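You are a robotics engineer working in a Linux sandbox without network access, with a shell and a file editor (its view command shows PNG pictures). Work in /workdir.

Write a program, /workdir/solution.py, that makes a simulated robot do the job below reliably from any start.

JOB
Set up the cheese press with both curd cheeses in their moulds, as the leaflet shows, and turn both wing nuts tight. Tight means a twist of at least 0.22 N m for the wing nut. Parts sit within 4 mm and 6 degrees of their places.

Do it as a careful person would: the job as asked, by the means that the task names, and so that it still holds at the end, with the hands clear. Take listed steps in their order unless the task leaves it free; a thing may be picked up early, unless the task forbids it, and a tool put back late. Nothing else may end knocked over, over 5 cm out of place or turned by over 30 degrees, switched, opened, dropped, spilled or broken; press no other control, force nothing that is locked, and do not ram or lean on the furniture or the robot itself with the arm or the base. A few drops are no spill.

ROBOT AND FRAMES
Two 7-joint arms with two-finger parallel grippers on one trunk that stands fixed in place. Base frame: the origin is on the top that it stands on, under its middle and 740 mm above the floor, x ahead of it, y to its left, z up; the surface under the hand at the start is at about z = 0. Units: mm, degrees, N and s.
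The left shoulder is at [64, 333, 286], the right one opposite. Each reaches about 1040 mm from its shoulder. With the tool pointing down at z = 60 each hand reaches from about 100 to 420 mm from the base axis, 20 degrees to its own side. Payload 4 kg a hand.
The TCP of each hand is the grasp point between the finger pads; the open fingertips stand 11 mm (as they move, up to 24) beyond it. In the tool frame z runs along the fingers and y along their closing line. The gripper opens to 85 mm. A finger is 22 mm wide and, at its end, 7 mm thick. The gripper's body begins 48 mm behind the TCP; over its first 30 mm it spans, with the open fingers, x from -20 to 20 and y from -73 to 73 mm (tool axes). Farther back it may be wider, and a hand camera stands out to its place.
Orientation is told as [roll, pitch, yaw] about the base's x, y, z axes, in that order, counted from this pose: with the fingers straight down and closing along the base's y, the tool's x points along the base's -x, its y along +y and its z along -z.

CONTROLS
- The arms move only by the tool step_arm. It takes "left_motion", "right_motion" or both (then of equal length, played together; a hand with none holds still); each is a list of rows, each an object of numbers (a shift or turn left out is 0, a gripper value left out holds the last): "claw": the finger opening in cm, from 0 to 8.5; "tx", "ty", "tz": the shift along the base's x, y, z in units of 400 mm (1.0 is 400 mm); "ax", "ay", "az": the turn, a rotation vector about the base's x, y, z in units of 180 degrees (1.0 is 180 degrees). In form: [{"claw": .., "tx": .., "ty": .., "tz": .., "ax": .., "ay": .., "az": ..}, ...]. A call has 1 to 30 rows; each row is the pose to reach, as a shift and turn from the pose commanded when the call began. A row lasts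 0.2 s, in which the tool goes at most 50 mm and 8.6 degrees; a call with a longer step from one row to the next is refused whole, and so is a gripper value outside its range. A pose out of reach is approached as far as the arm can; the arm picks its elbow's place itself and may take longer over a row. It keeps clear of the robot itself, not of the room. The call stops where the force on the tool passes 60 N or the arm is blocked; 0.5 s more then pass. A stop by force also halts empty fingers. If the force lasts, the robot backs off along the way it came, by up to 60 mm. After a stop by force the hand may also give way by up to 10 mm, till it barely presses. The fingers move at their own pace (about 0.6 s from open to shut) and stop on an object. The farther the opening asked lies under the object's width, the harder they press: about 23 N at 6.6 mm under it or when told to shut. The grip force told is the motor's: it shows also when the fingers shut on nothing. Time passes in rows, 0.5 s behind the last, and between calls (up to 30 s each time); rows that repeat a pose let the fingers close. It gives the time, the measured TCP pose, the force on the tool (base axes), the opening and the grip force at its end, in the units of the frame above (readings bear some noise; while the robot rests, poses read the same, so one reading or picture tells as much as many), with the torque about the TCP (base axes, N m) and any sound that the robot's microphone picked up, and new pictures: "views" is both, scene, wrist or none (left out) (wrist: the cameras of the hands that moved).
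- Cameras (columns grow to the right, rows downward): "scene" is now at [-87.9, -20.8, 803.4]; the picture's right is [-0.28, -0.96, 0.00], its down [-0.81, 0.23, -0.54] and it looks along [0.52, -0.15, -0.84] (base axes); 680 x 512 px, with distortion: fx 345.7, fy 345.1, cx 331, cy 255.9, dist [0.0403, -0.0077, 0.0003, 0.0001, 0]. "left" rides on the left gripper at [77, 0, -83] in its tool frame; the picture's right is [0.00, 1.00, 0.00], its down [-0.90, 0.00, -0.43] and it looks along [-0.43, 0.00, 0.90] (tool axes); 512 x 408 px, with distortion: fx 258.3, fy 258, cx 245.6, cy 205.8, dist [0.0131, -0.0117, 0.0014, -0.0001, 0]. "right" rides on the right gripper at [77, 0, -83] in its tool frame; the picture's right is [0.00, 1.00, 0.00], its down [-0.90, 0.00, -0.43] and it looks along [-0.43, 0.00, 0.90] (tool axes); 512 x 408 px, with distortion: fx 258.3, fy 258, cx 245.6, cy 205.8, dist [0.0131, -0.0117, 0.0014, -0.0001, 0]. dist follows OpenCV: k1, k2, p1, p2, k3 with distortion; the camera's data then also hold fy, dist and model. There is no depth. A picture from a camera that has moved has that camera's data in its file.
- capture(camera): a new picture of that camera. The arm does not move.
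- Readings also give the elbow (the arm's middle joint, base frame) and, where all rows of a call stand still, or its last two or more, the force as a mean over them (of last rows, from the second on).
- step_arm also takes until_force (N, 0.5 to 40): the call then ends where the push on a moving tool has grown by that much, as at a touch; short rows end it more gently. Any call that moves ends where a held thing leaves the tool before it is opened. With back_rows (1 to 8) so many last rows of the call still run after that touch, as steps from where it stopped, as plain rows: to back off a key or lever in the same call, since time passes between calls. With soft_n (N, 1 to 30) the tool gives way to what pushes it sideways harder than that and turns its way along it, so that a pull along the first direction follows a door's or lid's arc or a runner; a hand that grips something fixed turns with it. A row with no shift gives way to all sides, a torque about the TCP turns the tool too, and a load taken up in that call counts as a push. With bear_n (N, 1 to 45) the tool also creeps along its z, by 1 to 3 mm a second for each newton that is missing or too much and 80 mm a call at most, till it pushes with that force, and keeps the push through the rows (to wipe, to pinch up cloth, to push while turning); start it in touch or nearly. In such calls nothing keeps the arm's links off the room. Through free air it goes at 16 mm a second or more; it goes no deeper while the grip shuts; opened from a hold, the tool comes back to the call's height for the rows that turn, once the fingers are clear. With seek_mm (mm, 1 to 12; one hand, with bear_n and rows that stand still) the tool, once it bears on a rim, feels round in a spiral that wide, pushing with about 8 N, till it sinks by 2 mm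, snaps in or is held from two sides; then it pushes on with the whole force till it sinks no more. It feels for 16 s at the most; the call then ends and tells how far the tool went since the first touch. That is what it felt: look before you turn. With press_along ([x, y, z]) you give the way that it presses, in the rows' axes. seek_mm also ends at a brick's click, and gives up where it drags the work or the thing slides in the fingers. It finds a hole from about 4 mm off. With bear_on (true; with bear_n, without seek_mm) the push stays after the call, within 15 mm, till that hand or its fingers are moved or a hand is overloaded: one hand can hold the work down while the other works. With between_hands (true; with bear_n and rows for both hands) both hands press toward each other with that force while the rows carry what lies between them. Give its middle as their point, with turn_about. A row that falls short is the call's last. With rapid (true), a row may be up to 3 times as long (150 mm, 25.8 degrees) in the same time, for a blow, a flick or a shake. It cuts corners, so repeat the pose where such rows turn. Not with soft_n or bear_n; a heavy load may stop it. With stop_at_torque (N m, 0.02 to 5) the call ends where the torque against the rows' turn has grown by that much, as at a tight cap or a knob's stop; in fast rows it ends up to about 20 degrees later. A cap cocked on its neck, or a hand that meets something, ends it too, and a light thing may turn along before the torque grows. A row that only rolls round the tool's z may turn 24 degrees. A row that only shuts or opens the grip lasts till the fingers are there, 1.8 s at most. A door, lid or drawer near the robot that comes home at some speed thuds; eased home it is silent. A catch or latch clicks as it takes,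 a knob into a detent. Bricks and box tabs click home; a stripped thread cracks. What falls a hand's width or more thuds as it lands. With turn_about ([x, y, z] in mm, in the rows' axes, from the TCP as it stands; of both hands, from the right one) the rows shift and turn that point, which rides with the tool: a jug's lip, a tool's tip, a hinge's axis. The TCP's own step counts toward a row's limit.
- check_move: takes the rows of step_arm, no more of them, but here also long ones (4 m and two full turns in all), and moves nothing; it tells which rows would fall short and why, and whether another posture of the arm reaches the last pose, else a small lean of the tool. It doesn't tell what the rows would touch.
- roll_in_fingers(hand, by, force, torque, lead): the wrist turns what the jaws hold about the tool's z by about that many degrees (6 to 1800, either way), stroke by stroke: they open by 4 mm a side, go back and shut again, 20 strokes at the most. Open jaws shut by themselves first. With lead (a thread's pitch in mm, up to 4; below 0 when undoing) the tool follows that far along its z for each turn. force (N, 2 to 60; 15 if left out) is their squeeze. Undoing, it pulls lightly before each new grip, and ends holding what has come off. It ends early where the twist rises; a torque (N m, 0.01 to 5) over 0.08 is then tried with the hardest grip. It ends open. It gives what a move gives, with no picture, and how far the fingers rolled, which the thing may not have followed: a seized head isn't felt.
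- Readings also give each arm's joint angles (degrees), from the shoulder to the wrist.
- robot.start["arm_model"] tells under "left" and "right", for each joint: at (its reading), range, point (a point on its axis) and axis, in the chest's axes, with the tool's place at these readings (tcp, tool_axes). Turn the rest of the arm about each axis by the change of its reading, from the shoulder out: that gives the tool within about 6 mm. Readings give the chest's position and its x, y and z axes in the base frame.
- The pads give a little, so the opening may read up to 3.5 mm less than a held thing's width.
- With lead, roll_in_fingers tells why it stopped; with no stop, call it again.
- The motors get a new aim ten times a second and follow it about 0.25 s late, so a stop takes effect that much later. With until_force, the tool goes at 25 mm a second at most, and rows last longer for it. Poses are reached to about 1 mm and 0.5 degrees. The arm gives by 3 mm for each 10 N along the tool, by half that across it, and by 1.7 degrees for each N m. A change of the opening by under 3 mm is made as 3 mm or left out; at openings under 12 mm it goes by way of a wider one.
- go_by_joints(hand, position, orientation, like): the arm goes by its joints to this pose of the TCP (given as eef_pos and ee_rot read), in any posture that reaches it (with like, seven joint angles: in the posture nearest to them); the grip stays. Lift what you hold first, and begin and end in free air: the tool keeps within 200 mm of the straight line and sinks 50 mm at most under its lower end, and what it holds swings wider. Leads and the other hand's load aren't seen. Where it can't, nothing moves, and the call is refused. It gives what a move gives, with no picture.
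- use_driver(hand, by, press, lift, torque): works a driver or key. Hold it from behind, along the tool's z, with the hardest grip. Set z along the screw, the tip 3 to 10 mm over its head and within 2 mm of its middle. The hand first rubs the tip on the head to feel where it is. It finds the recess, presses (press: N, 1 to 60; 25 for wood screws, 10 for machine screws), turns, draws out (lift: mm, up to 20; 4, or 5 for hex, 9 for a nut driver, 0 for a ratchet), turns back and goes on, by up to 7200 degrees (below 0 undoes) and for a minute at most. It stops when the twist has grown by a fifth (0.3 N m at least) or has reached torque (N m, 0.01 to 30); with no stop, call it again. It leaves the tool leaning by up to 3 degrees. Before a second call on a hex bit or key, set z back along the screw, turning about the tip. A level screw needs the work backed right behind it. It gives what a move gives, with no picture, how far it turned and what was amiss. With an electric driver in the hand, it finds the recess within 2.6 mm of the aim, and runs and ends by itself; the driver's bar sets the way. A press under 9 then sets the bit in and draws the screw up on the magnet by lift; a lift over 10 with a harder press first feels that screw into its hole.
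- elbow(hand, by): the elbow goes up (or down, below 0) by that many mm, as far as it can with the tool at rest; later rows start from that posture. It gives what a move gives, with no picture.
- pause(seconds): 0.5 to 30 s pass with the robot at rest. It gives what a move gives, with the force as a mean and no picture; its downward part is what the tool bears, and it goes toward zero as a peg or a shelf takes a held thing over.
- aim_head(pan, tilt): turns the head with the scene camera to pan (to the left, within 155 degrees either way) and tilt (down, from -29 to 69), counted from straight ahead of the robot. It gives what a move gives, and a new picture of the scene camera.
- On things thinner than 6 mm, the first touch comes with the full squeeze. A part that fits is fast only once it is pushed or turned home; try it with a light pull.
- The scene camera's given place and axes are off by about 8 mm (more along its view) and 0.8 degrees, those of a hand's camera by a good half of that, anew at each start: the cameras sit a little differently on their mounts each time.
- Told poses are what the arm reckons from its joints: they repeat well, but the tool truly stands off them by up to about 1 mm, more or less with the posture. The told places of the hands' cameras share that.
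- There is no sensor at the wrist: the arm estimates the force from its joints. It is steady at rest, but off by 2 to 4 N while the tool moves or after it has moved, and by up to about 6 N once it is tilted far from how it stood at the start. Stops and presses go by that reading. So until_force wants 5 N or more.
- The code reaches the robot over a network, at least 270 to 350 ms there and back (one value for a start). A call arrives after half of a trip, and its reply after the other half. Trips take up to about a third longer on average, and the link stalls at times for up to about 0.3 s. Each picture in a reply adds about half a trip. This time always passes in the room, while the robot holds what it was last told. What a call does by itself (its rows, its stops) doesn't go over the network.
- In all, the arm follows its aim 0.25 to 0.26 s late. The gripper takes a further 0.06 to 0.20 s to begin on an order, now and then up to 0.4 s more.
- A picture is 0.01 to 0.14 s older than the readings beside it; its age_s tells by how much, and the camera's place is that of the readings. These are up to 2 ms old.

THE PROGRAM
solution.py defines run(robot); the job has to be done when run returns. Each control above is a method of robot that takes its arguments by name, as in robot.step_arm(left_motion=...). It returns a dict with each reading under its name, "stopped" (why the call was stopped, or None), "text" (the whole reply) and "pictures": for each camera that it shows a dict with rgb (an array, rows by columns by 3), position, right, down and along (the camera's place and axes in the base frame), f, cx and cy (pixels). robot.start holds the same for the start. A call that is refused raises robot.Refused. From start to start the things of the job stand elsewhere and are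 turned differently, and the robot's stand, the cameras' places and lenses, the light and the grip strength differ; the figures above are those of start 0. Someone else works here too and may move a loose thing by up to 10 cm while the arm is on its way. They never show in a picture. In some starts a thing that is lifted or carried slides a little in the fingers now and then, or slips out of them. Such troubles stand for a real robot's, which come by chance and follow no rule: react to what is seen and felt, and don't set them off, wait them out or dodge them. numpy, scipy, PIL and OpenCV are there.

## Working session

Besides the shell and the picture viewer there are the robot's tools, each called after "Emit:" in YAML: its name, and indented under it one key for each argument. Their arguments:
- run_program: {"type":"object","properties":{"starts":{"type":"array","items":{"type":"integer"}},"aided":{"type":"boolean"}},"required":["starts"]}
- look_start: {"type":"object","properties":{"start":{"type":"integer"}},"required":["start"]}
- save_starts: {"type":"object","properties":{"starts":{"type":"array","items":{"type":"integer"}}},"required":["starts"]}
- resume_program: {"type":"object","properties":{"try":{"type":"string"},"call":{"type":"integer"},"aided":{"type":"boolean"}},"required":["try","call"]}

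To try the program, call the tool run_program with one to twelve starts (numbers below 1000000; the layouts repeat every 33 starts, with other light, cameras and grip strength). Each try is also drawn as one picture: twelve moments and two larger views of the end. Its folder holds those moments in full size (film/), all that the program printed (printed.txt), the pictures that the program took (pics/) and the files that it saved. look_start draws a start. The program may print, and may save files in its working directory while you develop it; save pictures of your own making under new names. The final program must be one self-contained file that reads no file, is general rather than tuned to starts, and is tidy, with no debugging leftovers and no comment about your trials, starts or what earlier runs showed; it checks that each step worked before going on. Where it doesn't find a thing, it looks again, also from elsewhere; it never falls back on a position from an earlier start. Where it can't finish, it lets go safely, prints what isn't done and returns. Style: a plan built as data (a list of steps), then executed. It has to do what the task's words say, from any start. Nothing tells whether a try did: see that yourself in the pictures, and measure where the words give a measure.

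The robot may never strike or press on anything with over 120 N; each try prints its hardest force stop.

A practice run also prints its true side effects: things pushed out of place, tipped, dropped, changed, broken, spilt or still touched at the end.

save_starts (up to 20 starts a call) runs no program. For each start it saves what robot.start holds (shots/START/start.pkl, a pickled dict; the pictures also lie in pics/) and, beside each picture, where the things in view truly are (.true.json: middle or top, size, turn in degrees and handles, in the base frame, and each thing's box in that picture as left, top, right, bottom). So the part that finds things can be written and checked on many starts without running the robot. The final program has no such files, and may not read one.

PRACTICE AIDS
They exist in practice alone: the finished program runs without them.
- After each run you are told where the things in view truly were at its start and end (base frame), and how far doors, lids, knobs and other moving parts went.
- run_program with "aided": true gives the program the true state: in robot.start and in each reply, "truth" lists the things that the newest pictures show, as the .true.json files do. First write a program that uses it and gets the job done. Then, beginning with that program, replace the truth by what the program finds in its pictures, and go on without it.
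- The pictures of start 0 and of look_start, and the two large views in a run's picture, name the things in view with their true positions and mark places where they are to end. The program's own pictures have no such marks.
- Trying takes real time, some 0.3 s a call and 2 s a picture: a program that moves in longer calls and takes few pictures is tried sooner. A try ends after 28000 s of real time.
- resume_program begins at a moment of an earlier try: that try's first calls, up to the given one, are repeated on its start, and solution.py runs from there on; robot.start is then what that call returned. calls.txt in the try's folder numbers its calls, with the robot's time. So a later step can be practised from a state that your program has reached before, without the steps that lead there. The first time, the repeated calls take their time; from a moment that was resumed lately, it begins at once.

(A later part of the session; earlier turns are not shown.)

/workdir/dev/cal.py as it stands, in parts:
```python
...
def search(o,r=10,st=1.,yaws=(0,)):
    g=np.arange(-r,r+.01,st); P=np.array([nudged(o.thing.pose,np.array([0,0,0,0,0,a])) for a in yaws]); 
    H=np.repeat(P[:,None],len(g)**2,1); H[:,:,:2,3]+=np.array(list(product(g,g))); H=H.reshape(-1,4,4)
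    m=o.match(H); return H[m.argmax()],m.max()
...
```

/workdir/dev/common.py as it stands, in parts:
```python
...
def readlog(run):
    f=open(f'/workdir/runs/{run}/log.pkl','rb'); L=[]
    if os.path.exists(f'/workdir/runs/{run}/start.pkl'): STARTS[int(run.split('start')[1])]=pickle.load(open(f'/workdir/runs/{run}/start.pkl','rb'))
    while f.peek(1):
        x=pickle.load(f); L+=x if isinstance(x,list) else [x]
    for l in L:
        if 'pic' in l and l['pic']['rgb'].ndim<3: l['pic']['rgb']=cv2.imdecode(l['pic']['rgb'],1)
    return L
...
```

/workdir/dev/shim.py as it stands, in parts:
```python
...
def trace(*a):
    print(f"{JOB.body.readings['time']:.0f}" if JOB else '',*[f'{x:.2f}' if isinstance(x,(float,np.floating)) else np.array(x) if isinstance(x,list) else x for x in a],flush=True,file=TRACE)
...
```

```bash
cd /workdir; sed -n 330,610p src/g_job.py
```

```text
    def count_parts(self):
        self.explore(lambda: set(self.scene.missing()) <= {"board"}, 8)

    def seek(self, kind):
        """Look for a part, first round where one was lost."""
        scene = self.scene
        if kind in scene.lost:
            self.unseen = 0.02 + 4 * np.exp(-(length(scene.ground[:, :2] - scene.lost.pop(kind)[:2]) / 130) ** 2)
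        self.explore(lambda: any(part.sure for part in scene.loose_ones(kind)), 3)
        self.explore(lambda: scene.loose_ones(kind), 9)
        if not scene.loose_ones(kind):
            raise Trouble(f"no {kind} is to be found")

    def recover(self):
        """After trouble: go up, and find out what is in the hand and where the press stands."""
        body, scene, hand = self.body, self.scene, self.hand
        if self.held and not self.grips():
            scene.lost[self.held.kind], self.held = body.pose(hand)[:3, 3], None
        if not self.held:
            self.rise(body.aim(hand)[2, 3] + 40)
            body.set_fingers(hand, WIDE_OPEN)
        self.rise(230)

    # -------------------------------------------------------------- picking and setting down

    def lower(self, *targets, step, seat, force=7):
        """Go down under guard till the hand is at the height of `seat` or blocked; tells how far above it ends."""
        body, hand = self.body, self.hand
        for _ in range(5):
            before = body.aim(hand)[2, 3]
            legs = [(target, stride) for target, stride in zip(targets, step) if target[2, 3] < before - 0.1]
            stopped = legs and body.glide(hand, *map(first, legs), step=[stride for _, stride in legs], until_force=force)
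            above = body.pose(hand)[2, 3] - seat[2, 3]
            trace("  lower", stopped and stopped[:60], above, body.force(hand))
            if self.held and not self.grips():
                raise Trouble(f"the {self.held.kind} has left the fingers")
            if not stopped or above < 2 or before - body.aim(hand)[2, 3] < 1:
                break
        return above

    def pick(self, plan):
        body, scene, hand, part, grasp = self.body, self.scene, plan.hand, plan.part, plan.grasp
        wanted, opening = plan.lane.tools[-1] @ inverse(grasp.pose), grasp.grip.width + 18

        def way():
            part.pose = facing(part.kind, part.pose, wanted)
            tools = way_down(part.pose @ grasp.pose)
            if not self.planner.lanes(hand, [tools], opening, part, least=0.5):
                raise Trouble(f"the {part.kind} has to be taken another way")
            return tools

        self.use(hand)
        self.travel(hand, plan.lane.joints)
        view = self.look()
        if not scene.sight(view, part, 12):
            scene.lose(part)
        self.survey(view)
        if part not in scene.loose:
            raise Trouble(f"the {part.kind} is not where it was")
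        body.glide(hand, way()[1], step=15, opening=opening)
        if not scene.sight(self.look(), part, 3):
            scene.lose(part)
            raise Trouble(f"the {part.kind} is not where it was")
        top, over, goal = way()
        if self.lower(shift(z=20) @ goal, goal, step=(4, 4), seat=goal, force=8) > 3:
            raise Trouble(f"the fingers do not get down beside the {part.kind}")
        body.set_fingers(hand, grasp.grip.asked)
        trace("  closed", body.opening(hand), body.squeeze(hand))
        self.grasp = grasp
        if not self.grips():
            scene.lose(part)
            raise Trouble(f"the fingers missed the {part.kind}")
        scene.loose.remove(part)
        self.held, part.sure = part, True
        body.glide(hand, over, top, step=(8, 20))
        self.look()

    def let_go(self):
        part, self.held = self.held, None
        self.body.set_fingers(self.hand, self.grasp.grip.width + 10)
        return part

    def set_down(self, places):
        """Set what the hand holds on the table, at the first of these places that it can reach."""
        body, hand, part = self.body, self.hand, self.held
        lane = next((lanes[0] for place in places for lanes in [self.planner.table_lanes(hand, part, place, self.grasp)]
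                     if lanes), None)
        if lane is None:
            raise Trouble(f"there is no place for the {part.kind}")
        place = lane.tools[-1] @ inverse(self.grasp.pose)
        self.travel(hand, lane.joints)
        self.survey(self.look())
        if clearance(Thing(part.kind, place).skin[None], 0, solids_of(self.scene.things()))[0] < 10:
            raise Trouble(f"the place for the {part.kind} is taken")
        top, over, goal = way_down(place @ self.grasp.pose)
        body.glide(hand, over, step=15)
        self.lower(shift(z=4) @ goal, shift(z=-2) @ goal, step=(4, 1.2), seat=goal, force=6)
        self.scene.loose.append(Thing(self.let_go().kind, place))
        body.glide(hand, over, top, step=(8, 20))

    def fetch(self, kind, side):
        """Take up a part so that it can go to its seat, by way of a stop if no one grasp does for both."""
        self.seek(kind)
        parts, planner = self.scene.loose_ones(kind), self.planner
        plans = [plan for part in parts for plan in [planner.transfer(part, part.pose, side, self.hand)] if plan]
        plans = plans or [plan for part in parts for plan in [planner.relay(part, side)] if plan]
        if not plans:
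            for part in parts:
                self.scene.lose(part)
            raise Trouble(f"no hand can take the {kind} to the press")
        plan = min(plans, key=lambda plan: plan.cost)
        trace("FETCH", kind, side, plan.hand, plan.cost, plan.part.pose[:3, 3], lean_of(plan.grasp.pose), plan.grasp.grip.spot, plan.stop is not None)
        self.pick(plan)
        if plan.stop is not None:
            self.set_down([plan.stop])

    # -------------------------------------------------------------- building the press

    def seek_press(self):
        self.rise(330)
        self.scene.seek_press(self.look())

    def sight_press(self, host=None):
        view = self.look()
        if not self.scene.sight_press(view, host):
            self.seek_press()
            raise Trouble("the press is not where it was")
        return view

    def put(self, kind, side):
        """Set a part into its seat."""
        body, scene, seat = self.body, self.scene, SEATS[kind]
        for _ in range(3):
            if not self.held:
                self.fetch(kind, side)
        hand, lanes = self.hand, self.held and self.planner.seat_lanes(self.hand, kind, side, self.grasp)
        if not lanes:
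            if self.held:
                self.set_down(self.planner.free_places(self.held, scene.base.pose[:3, 3]))
            raise Trouble(f"the {kind} cannot be brought to its seat")
        top, look, entry, _ = lanes[0].tools
        spin = turn(z=yaw_of(inverse(scene.seat(kind, side)) @ entry @ inverse(self.grasp.pose)))

        def tool(height):
            return shift(z=height - seat.height) @ scene.seat(kind, side) @ spin @ self.grasp.pose

        self.travel(hand, lanes[0].joints)
        if seat.entry < POST_TOP:
            self.sight_press()
            body.glide(hand, tool(seat.entry + seat.look[2]), step=12)
        self.sight_press(scene.host(kind, side))
        for _ in range(3):
            planned = tool(seat.entry + 8)
            body.glide(hand, planned, step=10)
            self.sight_press()
            if np.abs(difference(planned, tool(seat.entry + 8))).max() < 1.5:
                break
        if kind == "cheese":
            goal = tool(seat.entry + 2 - self.grasp.grip.tips)
            above = self.lower(tool(seat.entry + 4), goal, step=(2, 1.5), seat=goal)
        else:
            heights = (seat.entry + 4, seat.entry - 5, seat.height + 4, seat.height - (1.5 if kind == "follower" else 3))
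            above = self.lower(*map(tool, heights), step=(2, 1.2, 5, 1.2), seat=tool(seat.height))
            if above > 3:
                body.play(hand, [body.aim(hand)] * 2, bear_n=7, seek_mm=3, press_along=[0, 0, -1])
                above = body.pose(hand)[2, 3] - tool(seat.height)[2, 3]
                trace("  felt", above, difference(tool(seat.height), body.pose(hand)), body.readings["text"][:400])
        if above > 3:
            body.glide(hand, tool(seat.entry + 10), step=6)
            self.seek_press()
            raise Trouble(f"the {kind} jams {above:.0f} mm over its seat")
        part = scene.press[kind, side] = self.let_go()
        part.pose = scene.seat(kind, side) @ spin
        body.glide(hand, tool(seat.entry + 10), look, step=(10, 25))
        body.set_fingers(hand, WIDE_OPEN)
        seated = self.seated(part)
        body.glide(hand, top, step=25)
        if not seated and not self.seated(part):
            scene.lost[kind] = scene.press.pop((kind, side)).pose[:3, 3]
            raise Trouble(f"the {kind} is not in its seat")

    def seated(self, part):
        """Whether a picture shows a part of the press where it belongs."""
        view, others, kind = self.look(), self.scene.things(part), part.kind
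        pose = refine(view, [part], others, (2, 2, 1, 0.5, 0.5, 0.01 if kind in ROUND else 1), reaches=(5, 3, 2)) @ part.pose
        match = Outline(view, part, others).match(pose)
        view.balance(self.scene.ground, solids_of(others))
        colour = np.mean(view.sample(view.likeness(kind).astype(np.float32), view.project(carry(pose, probes(kind)[0]))))
        trace("  seated", kind, match, colour, difference(part.pose, pose))
        if match < 0.6 * LOOKS[kind].match or apart(pose, part.pose) > 3.5 or SEATS[kind].host == "mould" and colour < 0.15:
            return False
        part.pose = flat(*pose[:2, 3], yaw_of(pose), SEATS[kind].height)
        return True

    # -------------------------------------------------------------- the wing nuts

    def sight_nut(self, side):
        """Measure how a wing nut is turned and how far down its post it is."""
        view, nut = self.sight_press(), self.scene.press["wing nut", side]
        place, others = self.scene.seat("wing nut", side), self.scene.things(nut)
        poses = np.array([flat(*place[:2, 3], yaw, height) for yaw in range(0, 180, 3)
                          for height in np.arange(NUT_HOME - 3, NUT_HOME + 11, 0.7)]).reshape(12, -1, 4, 4)
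        matches = np.array([Outline(view, Thing("wing nut", group[len(group) // 2]), others).match(group) for group in poses])
        pose = poses.reshape(-1, 4, 4)[matches.argmax()]
        pose = refine(view, [Thing("wing nut", pose)], others, (0.2, 0.5, 2, 0.01, 0.01, 3), flat(*pose[:2, 3], yaw_of(view.tool), pose[2, 3])) @ pose
        match = Outline(view, Thing("wing nut", pose), others).match(pose)
        trace("  nut", side, match, pose[:3, 3] - place[:3, 3], pose[2, 3], yaw_of(pose))
        if match < 0.25:
            raise Trouble("the wing nut is not on its post")
        nut.pose = pose
        return nut

    def screw(self, side, tight):
        """Turn a wing nut down its post by half turns: till it is just over the bar, or till it is tight."""
        body, planner = self.body, self.planner
        options = [(lanes[0].cost + 0.6 * (hand != self.hand), hand, lanes[0]) for hand in HANDS
                   for lanes in [planner.nut_lanes(hand, side)] if lanes]
        if not options:
            raise Trouble("no hand can turn the wing nut")
        _, hand, lane = min(options, key=first)
        yaw = yaw_of(lane.tools[-1] @ turn(z=-STROKE[1]) @ DOWN)
        self.use(hand)
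        self.travel(hand, lane.joints)
        nut = self.sight_nut(side)
        trace("SCREW", side, hand, lane.cost, lane.joints)
        roll, height = (yaw - yaw_of(nut.pose) - STROKE[0]) % 180 + STROKE[0], nut.pose[2, 3]
        body.glide(hand, planner.nut_tool(side, yaw, 200) @ turn(z=roll), opening=NUT_OPENING)
        idle, is_tight = [], False
        while not is_tight and height > NUT_HOME + (-4 if tight else 1.0):
            home = planner.nut_tool(side, yaw, max(NUT_HOME + 4, height + 2.5))
            if idle:
                roll = STROKE[0]
                rolls = np.r_[STROKE[1], np.linspace(STROKE[1], roll, 16), roll, roll]
                body.play(hand, [home @ turn(z=angle) for angle in rolls], [NUT_OPENING] * 18 + [0])
            else:
                body.glide(hand, home @ turn(z=roll), step=8)
                body.set_fingers(hand, 0)
            if abs(body.opening(hand) - NUT_GRIP.width) > 3.5:
                body.set_fingers(hand, NUT_OPENING)
                raise Trouble("the fingers missed the wing nut")
            is_tight = self.turn_nut(home, roll, np.median(idle or [0]), pressed=len(idle) < 2 and height > NUT_HOME + 4)
            idle.append(body.twist(hand))
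            height -= THREAD_PITCH * (STROKE[1] - max(roll, 0)) / 360
        if is_tight:
            body.glide(hand, body.aim(hand) @ turn(z=-15))
        body.set_fingers(hand, NUT_OPENING)
        body.glide(hand, shift(z=200 + tip_reach(NUT_GRIP.width) - body.aim(hand)[2, 3]) @ body.aim(hand), step=15)
        if self.sight_nut(side).pose[2, 3] > NUT_HOME + 3:
            raise Trouble("the wing nut has not come down to the bar")
        if tight and not is_tight:
            raise Trouble("the wing nut is not tight yet")

    def turn_nut(self, home, roll, idle, pressed):
        """One stroke, in small steps once the twist rises; tells whether the nut is tight."""
        body, hand, careful = self.body, self.hand, 0
        while roll < STROKE[1] - 1:
            goal = roll + 3 if careful else STROKE[1]
            rolls = np.linspace(roll, goal, int((goal - roll) / 9) + 2)[1:]
            options = {"bear_n": 5} if pressed and not careful else {}
            stopped = body.play(hand, [home @ turn(z=angle) for angle in rolls], stop_at_torque=0.55, **options)
            roll = goal + (yaw_of(inverse(home @ turn(z=goal)) @ body.aim(hand)) - 10) % -360 + 10 if stopped else goal
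            twist = body.twist(hand) - max(idle, 0)
            trace("  turn", stopped and stopped[:60], roll, body.twist(hand), body.opening(hand), body.pose(hand)[2, 3], body.force(hand), body.joints(hand)[[2, 6]])
            if twist > TIGHT:
                return True
            careful = 10 if stopped else max(careful - 1, 0)
        return False

    def stand_clear(self):
        """Leave whatever is held on the table, and take both hands away."""
        if self.held:
            self.set_down(self.planner.free_places(self.held, self.body.pose(self.hand)[:3, 3]))
        self.rest(self.hand)
        self.rest(other(self.hand))
```

```bash
cd /workdir/runs; ls; ls 015_start4; grep -v 'candidate\|picture\|  sight\|  press\|look at' 015_start4/trace.txt | cut -c1-190 | sed -n 1,110p
```

```text
003_start0
004_start1
005_start12
006_start12
006_start21
006_start27
007_start12
008_start12
008_start21
008_start27
009_start12
009_start21
009_start27
010_start21
011_start21
012_start21
013_start0
013_start1
013_start2
014_start0
014_start11
014_start2
014_start23
014_start25
014_start5
015_start11
015_start23
015_start25
015_start3
015_start4
015_start6
015_start7
015_start8
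calls.txt
film
film.png
log.pkl
pics
printed.txt
solution.py
start.pkl
trace.txt
0 STEP find the press call 0
0 STEP measure the camera of the left hand call 1
37 calibrated left [ 1.31  1.2  -8.17 -0.05  0.35 -0.04] [0.82 0.74 0.81 0.76] [0.81 0.74 0.81 0.77]
37 STEP measure the camera of the right hand call 10
105 calibrated right [ 4.89 -4.12  8.17  0.23 -0.27 -0.12] [0.87 0.87 0.85 0.82] [0.87 0.87 0.85 0.82]
105 STEP measure the leaflet call 19
129 STEP look for the parts call 21
166 STEP set the tray in its place call 33
166 FETCH tray 0 right 2.83 [248.26 177.19   0.06] 0.00 (0, -42.6, 0) False
186   lower None -0.06 [-0.4  0.1 -0.5]
188   closed 2.70 21.40
191   truly held [-0.27 42.07 22.03] 1
191   held tray [0.68 0.64] [ 0.36 -0.27  0.25  0.21  0.1  -0.14]
196   truly held [-0.95 42.38 22.21] 0
196   held tray [0.7  0.65] [-0.03  0.04  0.15  0.3   0.07 -0.07]
199   truly held [-1.05 42.24 22.43] 0
199   held tray [0.71 0.66] [ 0.02 -0.09 -0.06 -0.02 -0.07  0.06]
202   truly held [-1.13 41.95 22.58] 0
202   held tray [0.69 0.64] [-0.01 -0.02  0.   -0.02  0.01 -0.  ]
207   lower stopped in row 17 (right hand): the force on the tool change 0.67 [-0.1  0.4 -0.3]
213   seated tray 0.83 0.22 [ 0.52  0.26  0.81 -0.3   0.    0.16]
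215 STEP set the first mould in its place call 55
215 FETCH mould -1 right 1.18 [456.47 114.88   0.01] 0.00 (0, 0, 0) False
224   lower None -0.60 [ 0.7 -0.4 -0.2]
226   closed 59.60 17.80
229   truly held [-0.21 -0.17 28.17] 0
229   held mould [0.47 0.42] [ 0.4   0.19  0.34 -0.08 -0.12  0.  ]
232   truly held [-0.01 -0.52 28.34] 1
232   held mould [0.57 0.52] [ 0.19 -0.13 -0.2   0.05  0.03 -0.  ]
235   truly held [ 0.51  0.49 28.17] 1
235   held mould [0.6  0.55] [-0.12  0.26  0.13 -0.19  0.02  0.  ]
238   truly held [-0.3  -0.14 27.76] 1
238   held mould [0.64 0.59] [ 0.24 -0.23 -0.25  0.11  0.01 -0.  ]
244   lower stopped in row 18 (right hand): the force on the tool change 0.18 [-0.6  0.5  0.9]
249   seated mould 0.78 0.07 [ 0.26  0.62  0.15  0.01 -0.01 -0.  ]
251 STEP set the second mould in its place call 75
251 FETCH mould 1 left 2.05 [517.16 262.4    0.06] 0.00 (0, 0, 0) False
269   lower None -0.10 [2.3 0.4 0.1]
271   closed 60.10 17.60
273   truly held [ 0.56  0.71 27.69] 0
273   held mould [0.46 0.41] [ 0.17  0.13 -0.15 -0.21 -0.03  0.  ]
277   truly held [-0.22 -0.44 27.87] 1
277   held mould [0.55 0.5 ] [-0.23  0.15  0.08 -0.3   0.4   0.  ]
281   truly held [-0.21  0.19 28.05] 1
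281   held mould [0.59 0.54] [ 0.14 -0.09 -0.08  0.12  0.14 -0.  ]
283   truly held [-0.12  0.11 28.22] 0
283   held mould [0.61 0.56] [ 0.17 -0.09 -0.16  0.14  0.03 -0.  ]
289   lower stopped in row 18 (left hand): the force on the tool changed 0.15 [ 1.7 -0.8  0.1]
294   seated mould 0.69 0.07 [-0.06 -0.36  0.14  0.07 -0.11  0.  ]
297 STEP set the first cheese in its place call 96
297 FETCH cheese -1 left 3.31 [ 254.16 -308.86   -0.  ] 0.00 (0, 0, 0) False
302 TROUBLE set the first cheese in its place the cheese has to be taken another way
310 FETCH cheese -1 right 3.73 [ 574.83 -396.35   -0.02] 0.00 (0, 0, 0) False
331   lower None 0.03 [-0.4 -0.3  2. ]
333   closed 50.80 4.50
336   truly held [ 0.05  0.45 25.05] 0
336   held cheese [0.66 0.61] [-0.16  0.06  0.87  0.22  0.05 -0.  ]
341   truly held [-0.25  0.26 26.19] 0
341   held cheese [0.63 0.58] [-0.14  0.08  1.3  -0.26 -0.06  0.  ]
344   truly held [-0.2  -0.42 26.7 ] 0
344   held cheese [0.59 0.54] [-0.16  0.05  0.12 -0.11 -0.13  0.  ]
346   truly held [-0.14 -0.02 26.28] 0
346   held cheese [0.66 0.61] [ 0.16 -0.03 -0.09  0.07  0.16 -0.  ]
351   lower None -0.17 [-0.1  0.3  0.1]
357   seated cheese 0.89 0.90 [-0.04 -0.13 -0.79 -0.03 -0.1   0.  ]
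359 STEP set the second cheese in its place call 123
359 FETCH cheese 1 left 5.26 [ 262.43 -305.48    5.54] 15.00 (0, 0, 0) False
384   lower None -0.57 [ 0.4 -1.7 -1.4]
385   closed 50.80 3.50
388   truly held [-6.63  0.39 26.4 ] 17
388   held cheese [0.54 0.49] [ 1.4  -0.08 -0.45 -0.    1.66  0.  ]
391   truly held [-6.27  0.15 26.02] 2
391   held cheese [0.5  0.45] [-0.01  0.43  0.14 -0.65  0.27 -0.  ]
394   truly held [-6.3   0.16 26.23] 2
394   held cheese [0.54 0.49] [ 0.   -0.01  0.26 -0.33  0.14 -0.  ]
396   truly held [-5.92  0.06 26.09] 2
396   held cheese [0.58 0.6 ] [10.38  0.9   7.88 -0.15  0.19 -0.  ]
398   truly held [-6.07 -0.05 26.27] 2
398   held cheese [0.22 0.6 ] [ 7.04  0.24  7.72 -0.05  0.49  0.  ]
400   truly held [-6.42  0.29 25.96] 3
400   held cheese [0.16 0.6 ] [ 5.84  0.75  7.17  0.12  0.72 -0.  ]
405   lower None 1.50 [ 1.7 -0.2  1. ]
410   seated cheese 0.42 0.15 [-1.37 -2.65 -0.06  0.08 -0.03 -0.  ]
412   seated cheese 0.44 0.20 [-1.67 -2.74 -0.12  0.12 -0.09 -0.  ]
412 STEP set the first follower in its place call 150
412 FETCH follower -1 left 2.67 [373.9  275.21   0.01] 0.00 (0, 0, 0) False
424   lower None -0.37 [ 1.7 -0.4 -1.2]
426   closed 27.90 17.60
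428   truly held [ 0.3  -0.23 25.83] 0
428   held follower [0.53 0.5 ] [-0.83 -0.18  0.43  0.12 -1.37 -0.  ]
432   truly held [ 0.5   0.25 25.5 ] 1
432   held follower [0.51 0.45] [-0.55  0.33  0.47 -0.11 -0.38 -0.  ]
435   truly held [-0.34  0.71 25.05] 2
435   held follower [0.5  0.46] [-0.33 -0.07 -0.1   0.03 -0.63  0.  ]
437   truly held [-0.51  0.   25.77] 2
437   held follower [0.5  0.47] [ 0.02 -0.14  0.25  0.16  0.12  0.  ]
442   lower None -0.66 [ 0.5  1.2 -0.6]
448   seated follower 0.76 0.91 [ 0.11  0.1  -1.51  0.03 -0.03  0.  ]
450 STEP set the second follower in its place call 170
450 FETCH follower 1 right 4.66 [243.24 383.33  -0.01] 15.00 (0, 0, 0) False
472   lower None -0.36 [-0.4 -0.6  0.7]
474   closed 27.50 18.20
476   truly held [-6.3  -1.12 26.98] 0
476   held follower [0.54 0.49] [ 0.82  0.15 -0.33  0.    1.28 -0.  ]
485   truly held [-6.24  0.11 27.6 ] 1
485   held follower [0.57 0.57] [-0.01 -0.02  0.08  0.18  0.05  0.  ]
488   truly held [-5.22  0.19 27.24] 1
488   held follower [0.56 0.56] [-0.98  0.05  1.1  -0.22 -2.32  0.01]
490   truly held [-4.99  0.37 22.82] 5
490   held follower [0.53 0.6 ] [-2.81 -0.26  0.06 -0.15  0.72 -0.  ]
```

```bash
cd /workdir/runs; for s in 23; do echo == $s; grep -v 'candidate\|picture\|  sight\|  press\|look at' 015_start$s/trace.txt | cut -c1-150 | awk '/second mould/,/wooden bar in/' | head -150; done
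```

```text
== 23
297 STEP set the second mould in its place call 86
297 FETCH mould 1 left 1.20 [698.6  384.13   0.  ] 0.00 (0, 0, 0) False
307   lower None -0.10 [0.5 1.1 0.3]
309   closed 59.50 20.10
312   truly held [-0.56  0.02 27.62] 0
312   held mould [0.67 0.62] [ 0.07  0.26  0.21  0.1  -0.02 -0.  ]
316   truly held [-0.3   0.42 28.03] 0
316   held mould [0.5  0.45] [-0.   -0.01 -0.02  0.04 -0.03  0.  ]
320   truly held [ 0.24  0.64 27.66] 0
320   held mould [0.52 0.47] [ 0.15  0.07 -0.1  -0.06  0.14 -0.  ]
322   truly held [-0.28  1.03 28.15] 0
322   held mould [0.56 0.51] [-0.06  0.07  0.05 -0.19 -0.06  0.  ]
328   lower stopped in row 18 (left hand): the force on the tool changed -0.04 [0.9 0.4 1.6]
334   seated mould 0.62 0.05 [-0.01 -0.58 -0.16 -0.23 -0.   -0.  ]
336 STEP set the first cheese in its place call 106
336 FETCH cheese -1 left 3.26 [177.    -5.54  10.  ] 0.00 (0, 0, 0) False
350   lower None -0.73 [ 2.2 -0.6  0.9]
352   closed 50.30 11.20
354   truly held [-0.47  0.27 24.12] 0
354   held cheese [0.61 0.56] [-0.47  0.45  0.34 -0.26  0.33  0.  ]
359   truly held [ 0.51  0.75 24.42] 0
359   held cheese [0.49 0.44] [-0.1   0.15  0.16 -0.22  0.01  0.  ]
362   truly held [ 0.14  1.28 24.6 ] 0
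362   held cheese [0.49 0.44] [-0.04 -0.09  0.08  0.17 -0.03 -0.  ]
365   truly held [-0.52  0.8  24.73] 0
365   held cheese [0.6  0.55] [ 0.1   0.14 -0.04 -0.2   0.17  0.  ]
370   lower None -0.10 [2.  0.4 1. ]
376   seated cheese 0.66 0.74 [ 0.26 -0.51  0.04  0.02  0.03 -0.  ]
378 STEP set the second cheese in its place call 127
378 FETCH cheese 1 left 4.01 [ 293.51 -331.36    0.  ] 15.00 (0, 0, 0) False
387 TROUBLE set the second cheese in its place the cheese has to be taken another way
394 FETCH cheese 1 right 4.70 [ 291.09 -326.87    7.85] 0.00 (0, 0, 0) False
411 TROUBLE set the second cheese in its place the cheese has to be taken another way
419 FETCH cheese 1 left 5.04 [ 292.22 -330.43   -0.04] 15.00 (0, 0, 0) False
441   lower None -0.50 [ 0.  -1.2  1.8]
443   closed 50.00 6.20
445   truly held [-6.74  0.45 26.76] 0
445   held cheese [0.44 0.39] [-0.47  0.32 -0.17  0.04  0.92 -0.  ]
450   truly held [-7.31 -0.59 26.89] 1
450   held cheese [0.49 0.44] [ 0.25 -0.04  0.71  0.03  0.53  0.  ]
453   truly held [-7.11 -0.77 26.17] 2
453   held cheese [0.52 0.47] [ 0.3  -0.03 -0.46 -0.07  0.76 -0.  ]
456   truly held [-6.9  -0.71 26.01] 2
456   held cheese [0.5 0.5] [ 0.38 -0.14 -0.35  0.24  0.63  0.  ]
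461   lower None 0.03 [1.2 0.6 0.7]
466   seated cheese 0.81 0.77 [ 2.25  1.2  -0.46 -0.1   0.1  -0.  ]
469 STEP set the first follower in its place call 163
469 FETCH follower -1 left 2.13 [532.1  413.94  -0.05] 0.00 (0, 0, 0) False
478   lower None 0.06 [1.5 0.2 1.1]
481   closed 27.50 41.00
483   truly held [ 0.08 -0.84 25.49] 0
483   held follower [0.46 0.44] [-0.99  0.27  1.26  0.08 -1.63  0.  ]
489   truly held [ 0.73 -0.81 25.71] 1
489   held follower [0.39 0.36] [-0.25 -0.04  0.92  0.08 -0.28  0.  ]
492   truly held [ 0.11 -0.32 26.18] 2
492   held follower [0.47 0.42] [-0.28 -0.15  0.2   0.16 -0.36  0.  ]
494   truly held [ 0.43 -0.62 25.95] 2
494   held follower [0.44 0.47] [  5.36   0.26  -2.03  -0.09 -11.2    0.01]
496   truly held [ 0.42 -0.53 26.15] 13
496   held follower [0.41 0.46] [ 6.43 -0.14 -1.42  0.2  -1.03  0.  ]
498   truly held [ 0.65 -0.43 25.68] 14
498   held follower [0.46 0.47] [ 3.11 -0.32  1.14  0.07  2.58  0.  ]
502   lower stopped in row 7 (left hand): the force on the tool changed  14.98 [ 0.6 -0.7  2.7]
504   lower stopped in row 6 (left hand): the force on the tool changed  15.18 [ 0.5  0.5 -0.2]
521   felt 13.98 [ 2.7  -0.91 13.98  0.38 -0.86 -1.17] time: 521.1
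left_eef_pos: [451.7, 86.1, 115.2]
left_ee_rot: [0.4, 11.0, 29.2]
left_ft_force: [1.8, 1.0, 7.1]
left_mean force: [1.2, 0.73, 6.78]
left_moment: [-0.04, 0.2, -0.07]
left_width: 27.5
left_grasp_force: 41.0
left_joint angles: [20.1, 37.7, -9.1, 92.7, -4.1, 56.4, 125.7]
left_elbow: [303.0, 247.1, 620.0]
right_eef_pos: [85.1, -605.3, 367.9]
right_ee_rot: [-0.1, -0.1, 29.1]
right_ft_force: 
526   truly held [-0.18 -0.9  25.7 ] 1
526   held follower [0.05 0.1 ] [ 5.58 -0.78 -1.8   0.02  7.4   0.  ]
526 TROUBLE set the first follower in its place the follower is not in the fingers as it should be
531   truly held [-1.18 -0.61 25.57] 7
531   held follower [0.03 0.2 ] [ 7.01 -1.07  9.78  0.19 -7.5  -0.01]
531 TROUBLE set the first follower in its place the follower is not in the fingers as it should be
540   truly held [-0.16  0.31 25.41] 1
540   held follower [0.1  0.32] [11.89  0.27  4.37  0.04  3.47  0.  ]
543   truly held [ 0.04 -0.12 25.26] 3
543   held follower [0.33 0.57] [ 8.9  -0.94  6.49 -0.15  3.92 -0.01]
545   truly held [-0.85  0.32 25.61] 6
545   held follower [0.67 0.67] [ 3.13 -0.09 -3.16  0.16  0.34  0.  ]
547   truly held [ 0.01  0.36 25.57] 7
547   held follower [0.66 0.67] [ 3.09  0.8  -2.95  0.17  0.43 -0.  ]
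550   truly held [-0.1   0.61 25.47] 7
550   held follower [0.66 0.68] [ 2.58  0.15 -2.6  -0.1   0.26  0.  ]
555   lower None -1.98 [2.2 0.5 1.7]
561   seated follower 0.57 0.32 [-0.38 -1.2   0.58  0.    0.01 -0.  ]
563 STEP set the second follower in its place call 208
576 FETCH follower 1 left 3.55 [805.98 141.09  -0.  ] 15.00 (0, 0, 0) False
588   lower None -0.91 [ 1.3 -1.   1. ]
591   closed 27.50 40.50
593   truly held [-6.98  0.08 27.09] 0
593   held follower [0.3  0.26] [-0.12  0.13 -0.03 -0.11  0.34 -0.  ]
599   truly held [-7.03  0.84 26.57] 0
599   held follower [0.34 0.26] [-0.3   0.29  0.71 -0.18 -0.76 -0.  ]
601   truly held [-6.74  0.26 26.25] 1
601   held follower [0.4  0.35] [ 0.05 -0.1  -0.03 -0.01 -0.07  0.  ]
604   truly held [-6.56  0.67 26.71] 1
604   held follower [0.46 0.47] [ 5.65  0.26 -4.48  0.18 -6.37 -0.01]
606   truly held [-6.46  1.21 26.63] 7
606   held follower [0.35 0.47] [ 3.54 -0.65 -4.18 -0.15 -5.25  0.01]
608   truly held [-6.62  0.66 27.25] 12
608   held follower [0.49 0.48] [-0.83 -0.02  0.36 -0.    1.03 -0.  ]
611   lower stopped in row 7 (left hand): the force on the tool changed  14.23 [2.4 0.1 1.7]
614   lower stopped in row 6 (left hand): the force on the tool changed  12.93 [1.5 2.2 0.4]
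616   lower stopped in row 5 (left hand): the force on the tool changed  12.53 [2.4 0.4 0.5]
633   felt 9.83 [ 2.61  1.6   9.83 -0.11  0.47 -1.01] time: 633.0
left_eef_pos: [367.5, 18.3, 106.3]
left_ee_rot: [-0.3, 25.6, -165.9]
left_ft_force: [1.9, 0.6, 7.9]
left_mean force: [2.69, -0.26, 7.09]
left_moment: [-0.05, 0.17, -0.04]
left_width: 27.5
left_grasp_force: 41.3
left_joint angles: [73.2, 31.0, 14.7, 116.0, 34.0, 31.9, -104.0]
left_elbow: [128.0, 123.1, 646.0]
right_eef_pos: [85.1, -605.3, 367.9]
right_ee_rot: [-0.1, -0.1, 29.1]
right_ft
638   truly held [-7.39 -0.04 26.35] 1
638   held follower [0.08 0.3 ] [-10.26   0.88   5.25  -0.21   1.3   -0.  ]
638   seek press 0.65 [ 0.03  0.22  0.01  0.   -0.   -0.05]
638 TROUBLE set the second follower in its place the follower jams 10 mm over its seat
654   truly held [-7.76  0.4  25.68] 1
654   held follower [0.45 0.42] [-0.69 -0.42  0.7   0.07 -0.08  0.  ]
657   truly held [-7.39  0.32 25.38] 1
657   held follower [0.53 0.48] [ 1.06 -0.37 -0.75  0.07  0.62  0.  ]
659   truly held [-7.76  0.3  25.78] 1
659   held follower [0.52 0.49] [-0.64  0.48  0.39 -0.16 -0.34 -0.  ]
664   lower None 0.02 [1.7 0.5 4.9]
670   seated follower 0.71 0.81 [ 0.31  0.14  0.69  0.08 -0.02 -0.  ]
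673 STEP set the wooden bar in its place call 253
```

```bash
cd /workdir/runs; for s in 25; do echo == $s; grep -v 'candidate\|picture\|  sight\|  press\|look at' 015_start$s/trace.txt | cut -c1-150 | awk '/first spring/,/red bar in/' | head -70; done
```

```text
== 25
507 STEP set the first spring in its place call 199
507 FETCH spring -1 right 2.33 [ 471.03 -380.33   -0.  ] 0.00 (0, 0, 0) False
517   lower None -0.54 [-0.9  0.3 -1.5]
518   closed 20.50 24.30
521   truly held [ 0.22  0.75 21.28] 1
521   held spring [0.41 0.39] [-0.44  0.26 -0.17 -0.01 -0.08  0.  ]
525   truly held [-0.52  0.43 21.42] 0
525   held spring [0.38 0.41] [-7.99  0.87  7.98  0.04 -4.38 -0.  ]
527   truly held [-0.29 -0.13 21.9 ] 5
527   held spring [0.41 0.39] [ 0.02 -0.1  -0.11  0.12 -0.38  0.  ]
532   lower stopped in row 14 (right hand): the force on the tool change 42.93 [-1.4  0.7  1.5]
533   lower stopped in row 2 (right hand): the force on the tool changed 42.53 [0.6 0.7 1.1]
544   felt -11.77 [ -2.36   5.15 -11.77   0.18   0.17  -0.04] time: 544.3
left_eef_pos: [85.0, 605.3, 367.9]
left_ee_rot: [0.2, -0.1, -85.2]
left_ft_force: [1.1, 0.8, 1.7]
left_mean force: [1.06, 0.78, 1.67]
left_moment: [-0.05, 0.35, 0.14]
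left_width: 85.1
left_grasp_force: 0.1
left_joint angles: [-81.1, -5.1, 3.8, 100.1, 0.1, 85.0, -10.0]
left_elbow: [48.9, 294.0, 704.8]
right_eef_pos: [386.1, -47.5, 140.1]
right_ee_rot: [0.2, 4.6, 119.7]
right_ft_force: [
551   seated spring 0.55 0.51 [ 0.14 -1.   -0.04  0.03  0.02 -0.  ]
552 STEP set the second spring in its place call 219
552 FETCH spring 1 right 2.87 [ 275.6  -626.04    0.01] 0.00 (0, 0, 0) False
565   lower None -0.34 [-0.7 -1.6  0. ]
567   closed 19.60 25.70
569   truly held [ 1.11  0.58 21.16] 0
569   held spring [0.37 0.38] [-8.04  0.7   7.75 -0.11 -8.19  0.01]
574   truly held [ 0.02  0.8  21.51] 8
574   held spring [0.47 0.47] [ 0.21 -0.46  0.27  0.03  0.67  0.  ]
577   truly held [ 0.14  1.24 21.98] 8
577   held spring [0.45 0.47] [-8.82  0.18  6.87  0.02 -7.94 -0.  ]
578   truly held [-0.33  0.36 22.25] 16
578   held spring [0.51 0.47] [ 0.11 -0.17 -0.19  0.06 -0.24  0.  ]
583   lower stopped in row 17 (right hand): the force on the tool change 27.19 [-2.1 -2.4  0. ]
585   lower stopped in row 3 (right hand): the force on the tool changed 24.89 [-3.  -1.3  2. ]
586   lower stopped in row 3 (right hand): the force on the tool changed 23.19 [-2.2  0.   0.4]
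588   lower stopped in row 4 (right hand): the force on the tool changed 13.79 [-0.4 -2.1  0.6]
590   lower stopped in row 7 (right hand): the force on the tool changed 1.09 [-1.5 -3.5  1.2]
596   seated spring -0.08 0.18 [ 0.86 -0.83 -0.07  0.02  0.02 -0.  ]
598   seated spring -0.04 0.10 [ 1.3  -1.1  -0.07  0.03  0.04 -0.  ]
598 TROUBLE set the second spring in its place the spring is not in its seat
617 FETCH spring 1 right 6.64 [ 368.68 -306.98   -0.  ] 30.00 (0, 0, 0) False
632 TROUBLE set the second spring in its place the spring is not where it was
719 TROUBLE set the second spring in its place no spring is to be found
801 FETCH spring 1 left 5.94 [ 317.84 -297.03   -0.01] 0.00 (0, 0, 0) False
822 TROUBLE set the second spring in its place the spring is not where it was
838 FETCH spring 1 right 4.31 [ 438.57 -306.93    0.  ] 0.00 (0, 0, 0) False
856 TROUBLE set the second spring in its place the spring is not where it was
940 TROUBLE set the second spring in its place no spring is to be found
1040 TROUBLE set the second spring in its place no spring is to be found
1082 FETCH spring 1 left 4.54 [ 292.03 -220.79   -0.  ] 0.00 (0, 0, 0) False
1100 TROUBLE set the second spring in its place the spring is not where it was
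1110 FETCH spring 1 right 3.85 [ 479.   -288.79   -0.  ] 0.00 (0, 0, 0) False
1128 TROUBLE set the second spring in its place the spring is not where it was
1210 TROUBLE set the second spring in its place no spring is to be found
1210 STEP stand clear call 438
```

```bash
cd /workdir/runs; for s in 3 7 8 11 6; do echo == $s; grep -v 'candidate\|picture\|  sight\|  press\|look at' 015_start$s/trace.txt | cut -c1-170 | grep -B9 -A2 'left the\|TEXT' | head -44; done
```

```text
== 3
215   held tray [0.71 0.66] [ 0.02 -0.08  0.13 -0.19  0.04 -0.08]
221   lower stopped in row 17 (left hand): the force on the tool changed 0.44 [-1.5 -0.6  1.9]
226   seated tray 0.78 0.06 [ 0.29 -0.41  0.87 -0.2  -0.08  0.05]
228 STEP set the first mould in its place call 58
228 FETCH mould -1 left 1.92 [377.54 382.91   0.01] 0.00 (0, 0, 0) False
237   lower None -0.53 [-0.6 -0.3  2.4]
239   closed 59.60 17.60
242   truly held [-0.08 -0.57 32.3 ] 0
242   held mould [0.4  0.53] [-0.11  0.08  4.44  0.14  0.25  0.  ]
245 TEXT 67 heard: thud
245 TROUBLE set the first mould in its place the left arm was stopped: stopped (left hand): the held thing left the tool; the commanded pose is now the measured one
250 FETCH mould -1 left 2.72 [741.35 102.25  -0.01] 15.00 (0, 0, 0) False
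261   lower None -0.37 [-0.7 -0.6  0.6]
--
369 TROUBLE set the second mould in its place no mould is to be found
396 TROUBLE set the second mould in its place the left arm found no way: it found no way there; nothing moved
404 TROUBLE set the second mould in its place the left arm found no way: it found no way there; nothing moved
410 TROUBLE set the second mould in its place the left arm found no way: it found no way there; nothing moved
417 TROUBLE set the second mould in its place the left arm found no way: it found no way there; nothing moved
424 TROUBLE set the second mould in its place the left arm found no way: it found no way there; nothing moved
430 TROUBLE set the second mould in its place the left arm found no way: it found no way there; nothing moved
435 TROUBLE set the second mould in its place the left arm found no way: it found no way there; nothing moved
441 TROUBLE set the second mould in its place the left arm found no way: it found no way there; nothing moved
443 TEXT 153 left hand out of reach, approached as far as the arm can: row 1 (row 1: the arm would meet the robot's body; short by 10.0 mm and 0.0 degrees)
446 TROUBLE set the second mould in its place the left arm found no way: it found no way there; nothing moved
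446 STEP stand clear call 155
== 7
363   held cheese [0.66 0.61] [-0.01 -0.08 -0.01  0.16 -0.   -0.  ]
365   truly held [-0.81  0.5  25.62] 1
365   held cheese [0.67 0.62] [-0.03  0.1  -0.01 -0.14  0.    0.  ]
370   lower None -0.15 [ 0.7  2.  -0.4]
375   seated cheese 0.87 0.72 [ 0.11 -1.26 -0.61  0.17  0.02 -0.  ]
377 STEP set the second cheese in its place call 124
377 FETCH cheese 1 left 3.44 [205.53  32.54  -0.01] 0.00 (0, 0, 0) False
389   lower None -0.42 [-1.6 -0.6 -0.7]
390   closed 50.00 5.10
392 TROUBLE set the second cheese in its place the left arm was stopped: stopped in row 7 (left hand): the held thing left the tool; the commanded pose is now the measure
400 FETCH cheese 1 left 3.45 [205.68  29.9    0.01] 0.00 (0, 0, 0) False
415   lower None -0.25 [-0.8  0.1 -1.3]
--
582   held spring [0.44 0.36] [ 0.2   0.24  0.81 -0.01  0.68 -0.  ]
589   lower None -2.61 [-1.4 -1.3  0.9]
595   seated spring 0.71 0.64 [ 0.8  -0.29  0.    0.01  0.02  0.  ]
596 STEP set the second spring in its place call 237
607 FETCH spring 1 left 3.34 [  -7.86 -161.2     0.  ] 0.00 (0, 0, 0) False
632   lower None -0.59 [-0.1  1.3  0.3]
634   closed 19.90 19.70
636   truly held [-0.15 -1.32 21.87] 0
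636   held spring [0.63 0.63] [-0.61  0.11 -0.22  0.15 -0.27 -0.  ]
641 TEXT 254 heard: thud
641 TROUBLE set the second spring in its place the left arm was stopped: stopped (left hand): the held thing left the tool; the commanded pose is now the measured one
699 TROUBLE set the second spring in its place no spring is to be found
812 TROUBLE set the second spring in its place no spring is to be found
== 8
424 FETCH follower -1 left 2.99 [593.94 294.77  -0.03] 0.00 (0, 0, 0) False
443   lower None -0.55 [-1.1  0.5  0. ]
445   closed 27.60 29.50
448   truly held [ 0.43 -0.12 26.23] 0
448   held follower [0.42 0.44] [-1.35  0.48  3.93 -0.43  3.19 -0.01]
453   truly held [ 0.25  0.45 31.42] 3
453   held follower [0.4  0.45] [-0.03  0.07  5.4  -0.38  0.18  0.  ]
456   held follower [0.04 0.13] [14.35  0.19  8.55 -0.1   7.29 -0.01]
456 TROUBLE set the first follower in its place the follower is not in the fingers as it should be
457 TROUBLE set the first follower in its place the left arm was stopped: stopped in row 1 (left hand): the held thing left the tool; the commanded pose is now the measur
462 FETCH follower -1 left 2.02 [533.7  193.14  -0.05] 0.00 (0, 0, 0) False
472   lower None -0.12 [-0.2  0.2 -0.8]
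== 11
right_ee_rot: [0.0, 0.1, -6.6]
right_ft_
810   seated wing nut 0.64 0.31 [ 0.77 -0.45  0.   -0.01  0.03  0.12]
812 STEP set the second wing nut in its place call 315
812 FETCH wing nut 1 left 2.36 [472.36 180.18   0.  ] 0.00 (0, 0, 0) False
828   lower None 0.18 [-0.3 -1.8 -2.1]
830   closed 17.90 27.00
832   truly held [ 0.91  0.27 17.66] 1
832   held wing nut [0.6  0.55] [ 0.04  0.42  0.18 -0.18  0.11 -0.04]
836 TEXT 325 heard: thud
836 TROUBLE set the second wing nut in its place the left arm was stopped: stopped (left hand): the held thing left the tool; the commanded pose is now the measured one
869 FETCH wing nut 1 right 5.94 [413.75  87.18  -0.  ] 0.00 (0, 0, 90) True
902 TROUBLE set the second wing nut in its place the wing nut has to be taken another way
== 6
```

```bash
cd /workdir/runs; python3 - <<'E'
import re,glob,numpy as np
for f in sorted(glob.glob('01[345]_*/trace.txt')):
    cur=None; out=[]
    for l in open(f):
        if 'FETCH' in l:
            cur=[l.split()[0],' '.join(l.split()[2:4]),[],None,'']; out.append(cur)
        if cur is None: continue
        if 'closed' in l: cur[3]=l.split()[-1]
        m=re.search(r'^(\d+)\s+truly held \[(.*?)\]',l)
        if m: cur[2].append((int(m.group(1)),np.array(m.group(2).split(),float)))
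        if 'left the' in l and 'TROUBLE' in l: cur[4]='LOST@'+l.split()[0]
    n=0
    for t,k,P,g,lost in out:
        if not P and not lost: continue
        n+=1
        d=[(tt,(p-P[0][1]).round(0)) for tt,p in P if np.abs(p-P[0][1]).max()>2.3]
        if d or lost: print(f[:-10],t,k,g,P[0] if P else '',d[:2],lost)
    print(f[:-10],n,'carries')
E
```

```text
013_start0 258 cheese -1 3.00  [] LOST@271
013_start0 14 carries
013_start1 291 cheese 1 3.70 (305, array([-2.28, -0.06, 25.06])) [] LOST@309
013_start1 14 carries
013_start2 0 carries
014_start0 13 carries
014_start11 7 carries
014_start2 13 carries
014_start23 190 tray 0 37.40 (209, array([  0.23, -42.71,  20.75])) [(222, array([-0.,  1.,  3.])), (224, array([0., 1., 3.]))] 
014_start23 334 cheese -1 8.60 (350, array([-6.4 ,  0.15, 26.17])) [(354, array([-3.,  1.,  7.])), (357, array([-2.,  0.,  7.]))] 
014_start23 4 carries
014_start25 4 carries
014_start5 13 carries
015_start11 472 follower 1 24.00 (489, array([ 0.9 , -0.04, 25.43])) [(496, array([-0., -0.,  5.])), (499, array([-0., -1.,  5.]))] 
015_start11 579 wooden bar 26.80 (603, array([-14.87,   1.02,  17.94])) [(614, array([-1., -1.,  3.])), (617, array([-0., -2.,  3.]))] 
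015_start11 812 wing nut 27.00 (832, array([ 0.91,  0.27, 17.66])) [] LOST@836
015_start11 13 carries
015_start23 11 carries
015_start25 163 tray 0 38.20 (189, array([-0.64, 42.9 , 21.23])) [(194, array([0., 0., 5.])), (197, array([ 0., -0.,  5.]))] 
015_start25 10 carries
015_start3 179 tray 0 25.50 (204, array([-1.25, 41.94, 21.94])) [(209, array([ 1., -0.,  6.])), (212, array([ 1., -0.,  6.]))] 
015_start3 228 mould -1 17.60 (242, array([-0.08, -0.57, 32.3 ])) [] LOST@245
015_start3 3 carries
015_start4 450 follower 1 18.20 (476, array([-6.3 , -1.12, 26.98])) [(490, array([ 1.,  1., -4.])), (492, array([ 2.,  1., -4.]))] 
015_start4 587 spring -1 17.70 (607, array([-4.83, -0.06, 24.92])) [(679, array([ 1.,  0., -3.])), (690, array([ 1.,  0., -3.]))] 
015_start4 10 carries
015_start6 13 carries
015_start7 377 cheese 1 5.10  [] LOST@392
015_start7 607 spring 1 19.70 (636, array([-0.15, -1.32, 21.87])) [] LOST@641
015_start7 11 carries
015_start8 424 follower -1 29.50 (448, array([ 0.43, -0.12, 26.23])) [(453, array([-0.,  1.,  5.]))] LOST@457
015_start8 462 follower -1 28.80 (477, array([ 1.15, -0.27, 26.04])) [(488, array([ 2., -3., 37.])), (488, array([-0.,  0., -4.]))] 
015_start8 7 carries
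```

```bash
cd /workdir/dev
python3 - <<'E'
from common import *
np.set_printoptions(precision=1,suppress=True,linewidth=200)
L=readlog('015_start11')
for l in L[::-1]:
    T=[t for t in l['truth'] or [] if t['name']=='wing nut']
    if len(T)==2: print(T); break
for run,name in (('015_start3','cheese mould'),('015_start7','press spring'),('015_start8','wooden follower'),('015_start11','wing nut'),('013_start1','curd cheese')):
    L=readlog(run); seen=set()
    for l in L:
        for t in l.get('truth') or []:
            if t['name']==name:
                key=tuple(np.round(np.array(t['centre'])/15))
                if key not in seen: seen.add(key); print(run,l['readings']['time'],np.array(t['centre']),t['tilt'],t['yaw'],t['foot_top_z'])
E
cat ../runs/015_start3/calls.txt | sed -n 62,70p | cut -c1-260
```

```text
[{'name': 'wing nut', 'centre': [416.0, 81.0, 8.0], 'size': [46.0, 18.0, 18.0], 'yaw': 39.0, 'tilt': 133, 'foot_top_z': [-5.0, 21.0]}, {'name': 'wing nut', 'centre': [362.0, 173.0, 162.0], 'size': [46.0, 18.0, 18.0], 'yaw': -73.0, 'tilt': 0, 'foot_top_z': [153.0, 171.0]}]
015_start3 14.8 [742. 104.  24.] 0 77.0 [0.0, 48.0]
015_start3 14.8 [377. 384.  24.] 0 -101.0 [0.0, 48.0]
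015_start3 241.7 [377. 383. 100.] 0 -101.0 [76.0, 124.0]
015_start3 255.0 [393. 393.  30.] 90 -176.0 [-3.0, 63.0]
015_start3 265.0 [734. 117. 104.] 0 77.0 [80.0, 128.0]
015_start3 271.2 [366. 114. 196.] 0 51.0 [172.0, 220.0]
015_start3 274.7 [367. 113. 111.] 0 51.0 [87.0, 135.0]
015_start3 277.2 [367. 114.  73.] 0 51.0 [49.0, 98.0]
015_start3 287.7 [366. 114.  52.] 0 51.0 [28.0, 76.0]
015_start7 14.9 [  -9. -167.   12.] 0 119.0 [0.0, 24.0]
015_start7 14.9 [99. 35. 12.] 0 164.0 [0.0, 24.0]
015_start7 576.9 [127.  50.  92.] 0 164.0 [80.0, 104.0]
015_start7 580.4 [364. 128. 186.] 0 87.0 [174.0, 198.0]
015_start7 582.4 [372. 152. 182.] 0 87.0 [170.0, 194.0]
015_start7 594.6 [373. 151. 122.] 0 87.0 [110.0, 134.0]
015_start7 635.8 [  -9. -167.   92.] 0 119.0 [80.0, 104.0]
015_start7 649.4 [443. -10.  38.] 67 121.0 [21.0, 55.0]
015_start8 12.0 [594. 295.  14.] 0 -40.0 [0.0, 28.0]
015_start8 12.0 [534. 193.  14.] 0 -37.0 [0.0, 28.0]
015_start8 447.6 [593. 295.  94.] 0 -40.0 [80.0, 108.0]
015_start8 453.0 [ 389. -105.  185.] 3 -76.0 [169.0, 201.0]
015_start8 455.5 [ 385. -106.   85.] 126 -117.0 [48.0, 122.0]
015_start8 477.0 [534. 194.  94.] 0 -37.0 [80.0, 108.0]
015_start8 482.4 [ 389. -105.  190.] 3 -72.0 [174.0, 206.0]
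015_start8 485.2 [ 390. -105.  138.] 6 -72.0 [120.0, 155.0]
015_start8 487.8 [ 392. -106.  124.] 7 -75.0 [106.0, 142.0]
015_start8 516.6 [ 381. -117.   80.] 180 -130.0 [66.0, 94.0]
015_start8 516.6 [391. -98. 281.] 8 -75.0 [262.0, 300.0]
015_start8 536.9 [ 391. -106.  107.] 7 -75.0 [88.0, 125.0]
015_start8 561.6 [ 389. -104.  301.] 8 -76.0 [282.0, 320.0]
015_start8 673.4 [ 383. -119.   79.] 178 -125.0 [64.0, 94.0]
015_start8 852.5 [300.  46.  96.] 7 -131.0 [78.0, 114.0]
015_start11 17.1 [473. 179.   9.] 0 176.0 [0.0, 18.0]
015_start11 17.1 [592. 389.   9.] 0 -60.0 [0.0, 18.0]
015_start11 788.7 [592. 390.  89.] 1 -60.0 [80.0, 98.0]
015_start11 792.6 [385. 168. 182.] 1 -73.0 [173.0, 192.0]
015_start11 795.0 [361. 174. 178.] 1 -73.0 [169.0, 187.0]
015_start11 810.1 [362. 173. 162.] 0 -73.0 [153.0, 171.0]
015_start11 832.1 [473. 179.  89.] 1 176.0 [80.0, 98.0]
015_start11 844.3 [416.  81.   8.] 133 39.0 [-5.0, 21.0]
013_start1 10.4 [ 542. -198.   17.] 0 -112.0 [0.0, 34.0]
013_start1 10.4 [ 400. -278.   27.] 0 -50.0 [10.0, 44.0]
013_start1 247.2 [ 540. -260.   17.] 0 -112.0 [0.0, 34.0]
013_start1 267.9 [ 397. -277.  107.] 0 -51.0 [90.0, 124.0]
013_start1 273.6 [497.  39. 189.] 1 14.0 [171.0, 206.0]
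013_start1 276.2 [496.  41. 138.] 1 14.0 [120.0, 155.0]
013_start1 278.6 [496.  42. 101.] 1 14.0 [84.0, 119.0]
013_start1 289.1 [497.  42.  49.] 0 10.0 [32.0, 66.0]
013_start1 305.2 [ 539. -260.   97.] 0 -112.0 [80.0, 114.0]
013_start1 314.6 [ 549. -181.   17.] 0 -108.0 [0.0, 34.0]
013_start1 327.8 [ 546. -181.   97.] 0 -109.0 [80.0, 114.0]
013_start1 332.5 [502. -42. 189.] 0 -89.0 [172.0, 206.0]
013_start1 335.1 [501. -41. 138.] 0 -89.0 [121.0, 155.0]
013_start1 337.4 [500. -40. 101.] 1 -89.0 [83.0, 118.0]
013_start1 348.0 [499. -38.  49.] 0 -89.0 [32.0, 66.0]
013_start1 430.3 [500. -37.  49.] 0 -89.0 [32.0, 66.0]
62 234.5 s capture
63 236.9 s step_arm
64 238.8 s step_arm
65 241.7 s step_arm
66 242.0 s capture
67 244.6 s go_by_joints
68 246.1 s step_arm
69 248.3 s step_arm
70 249.8 s step_arm
```

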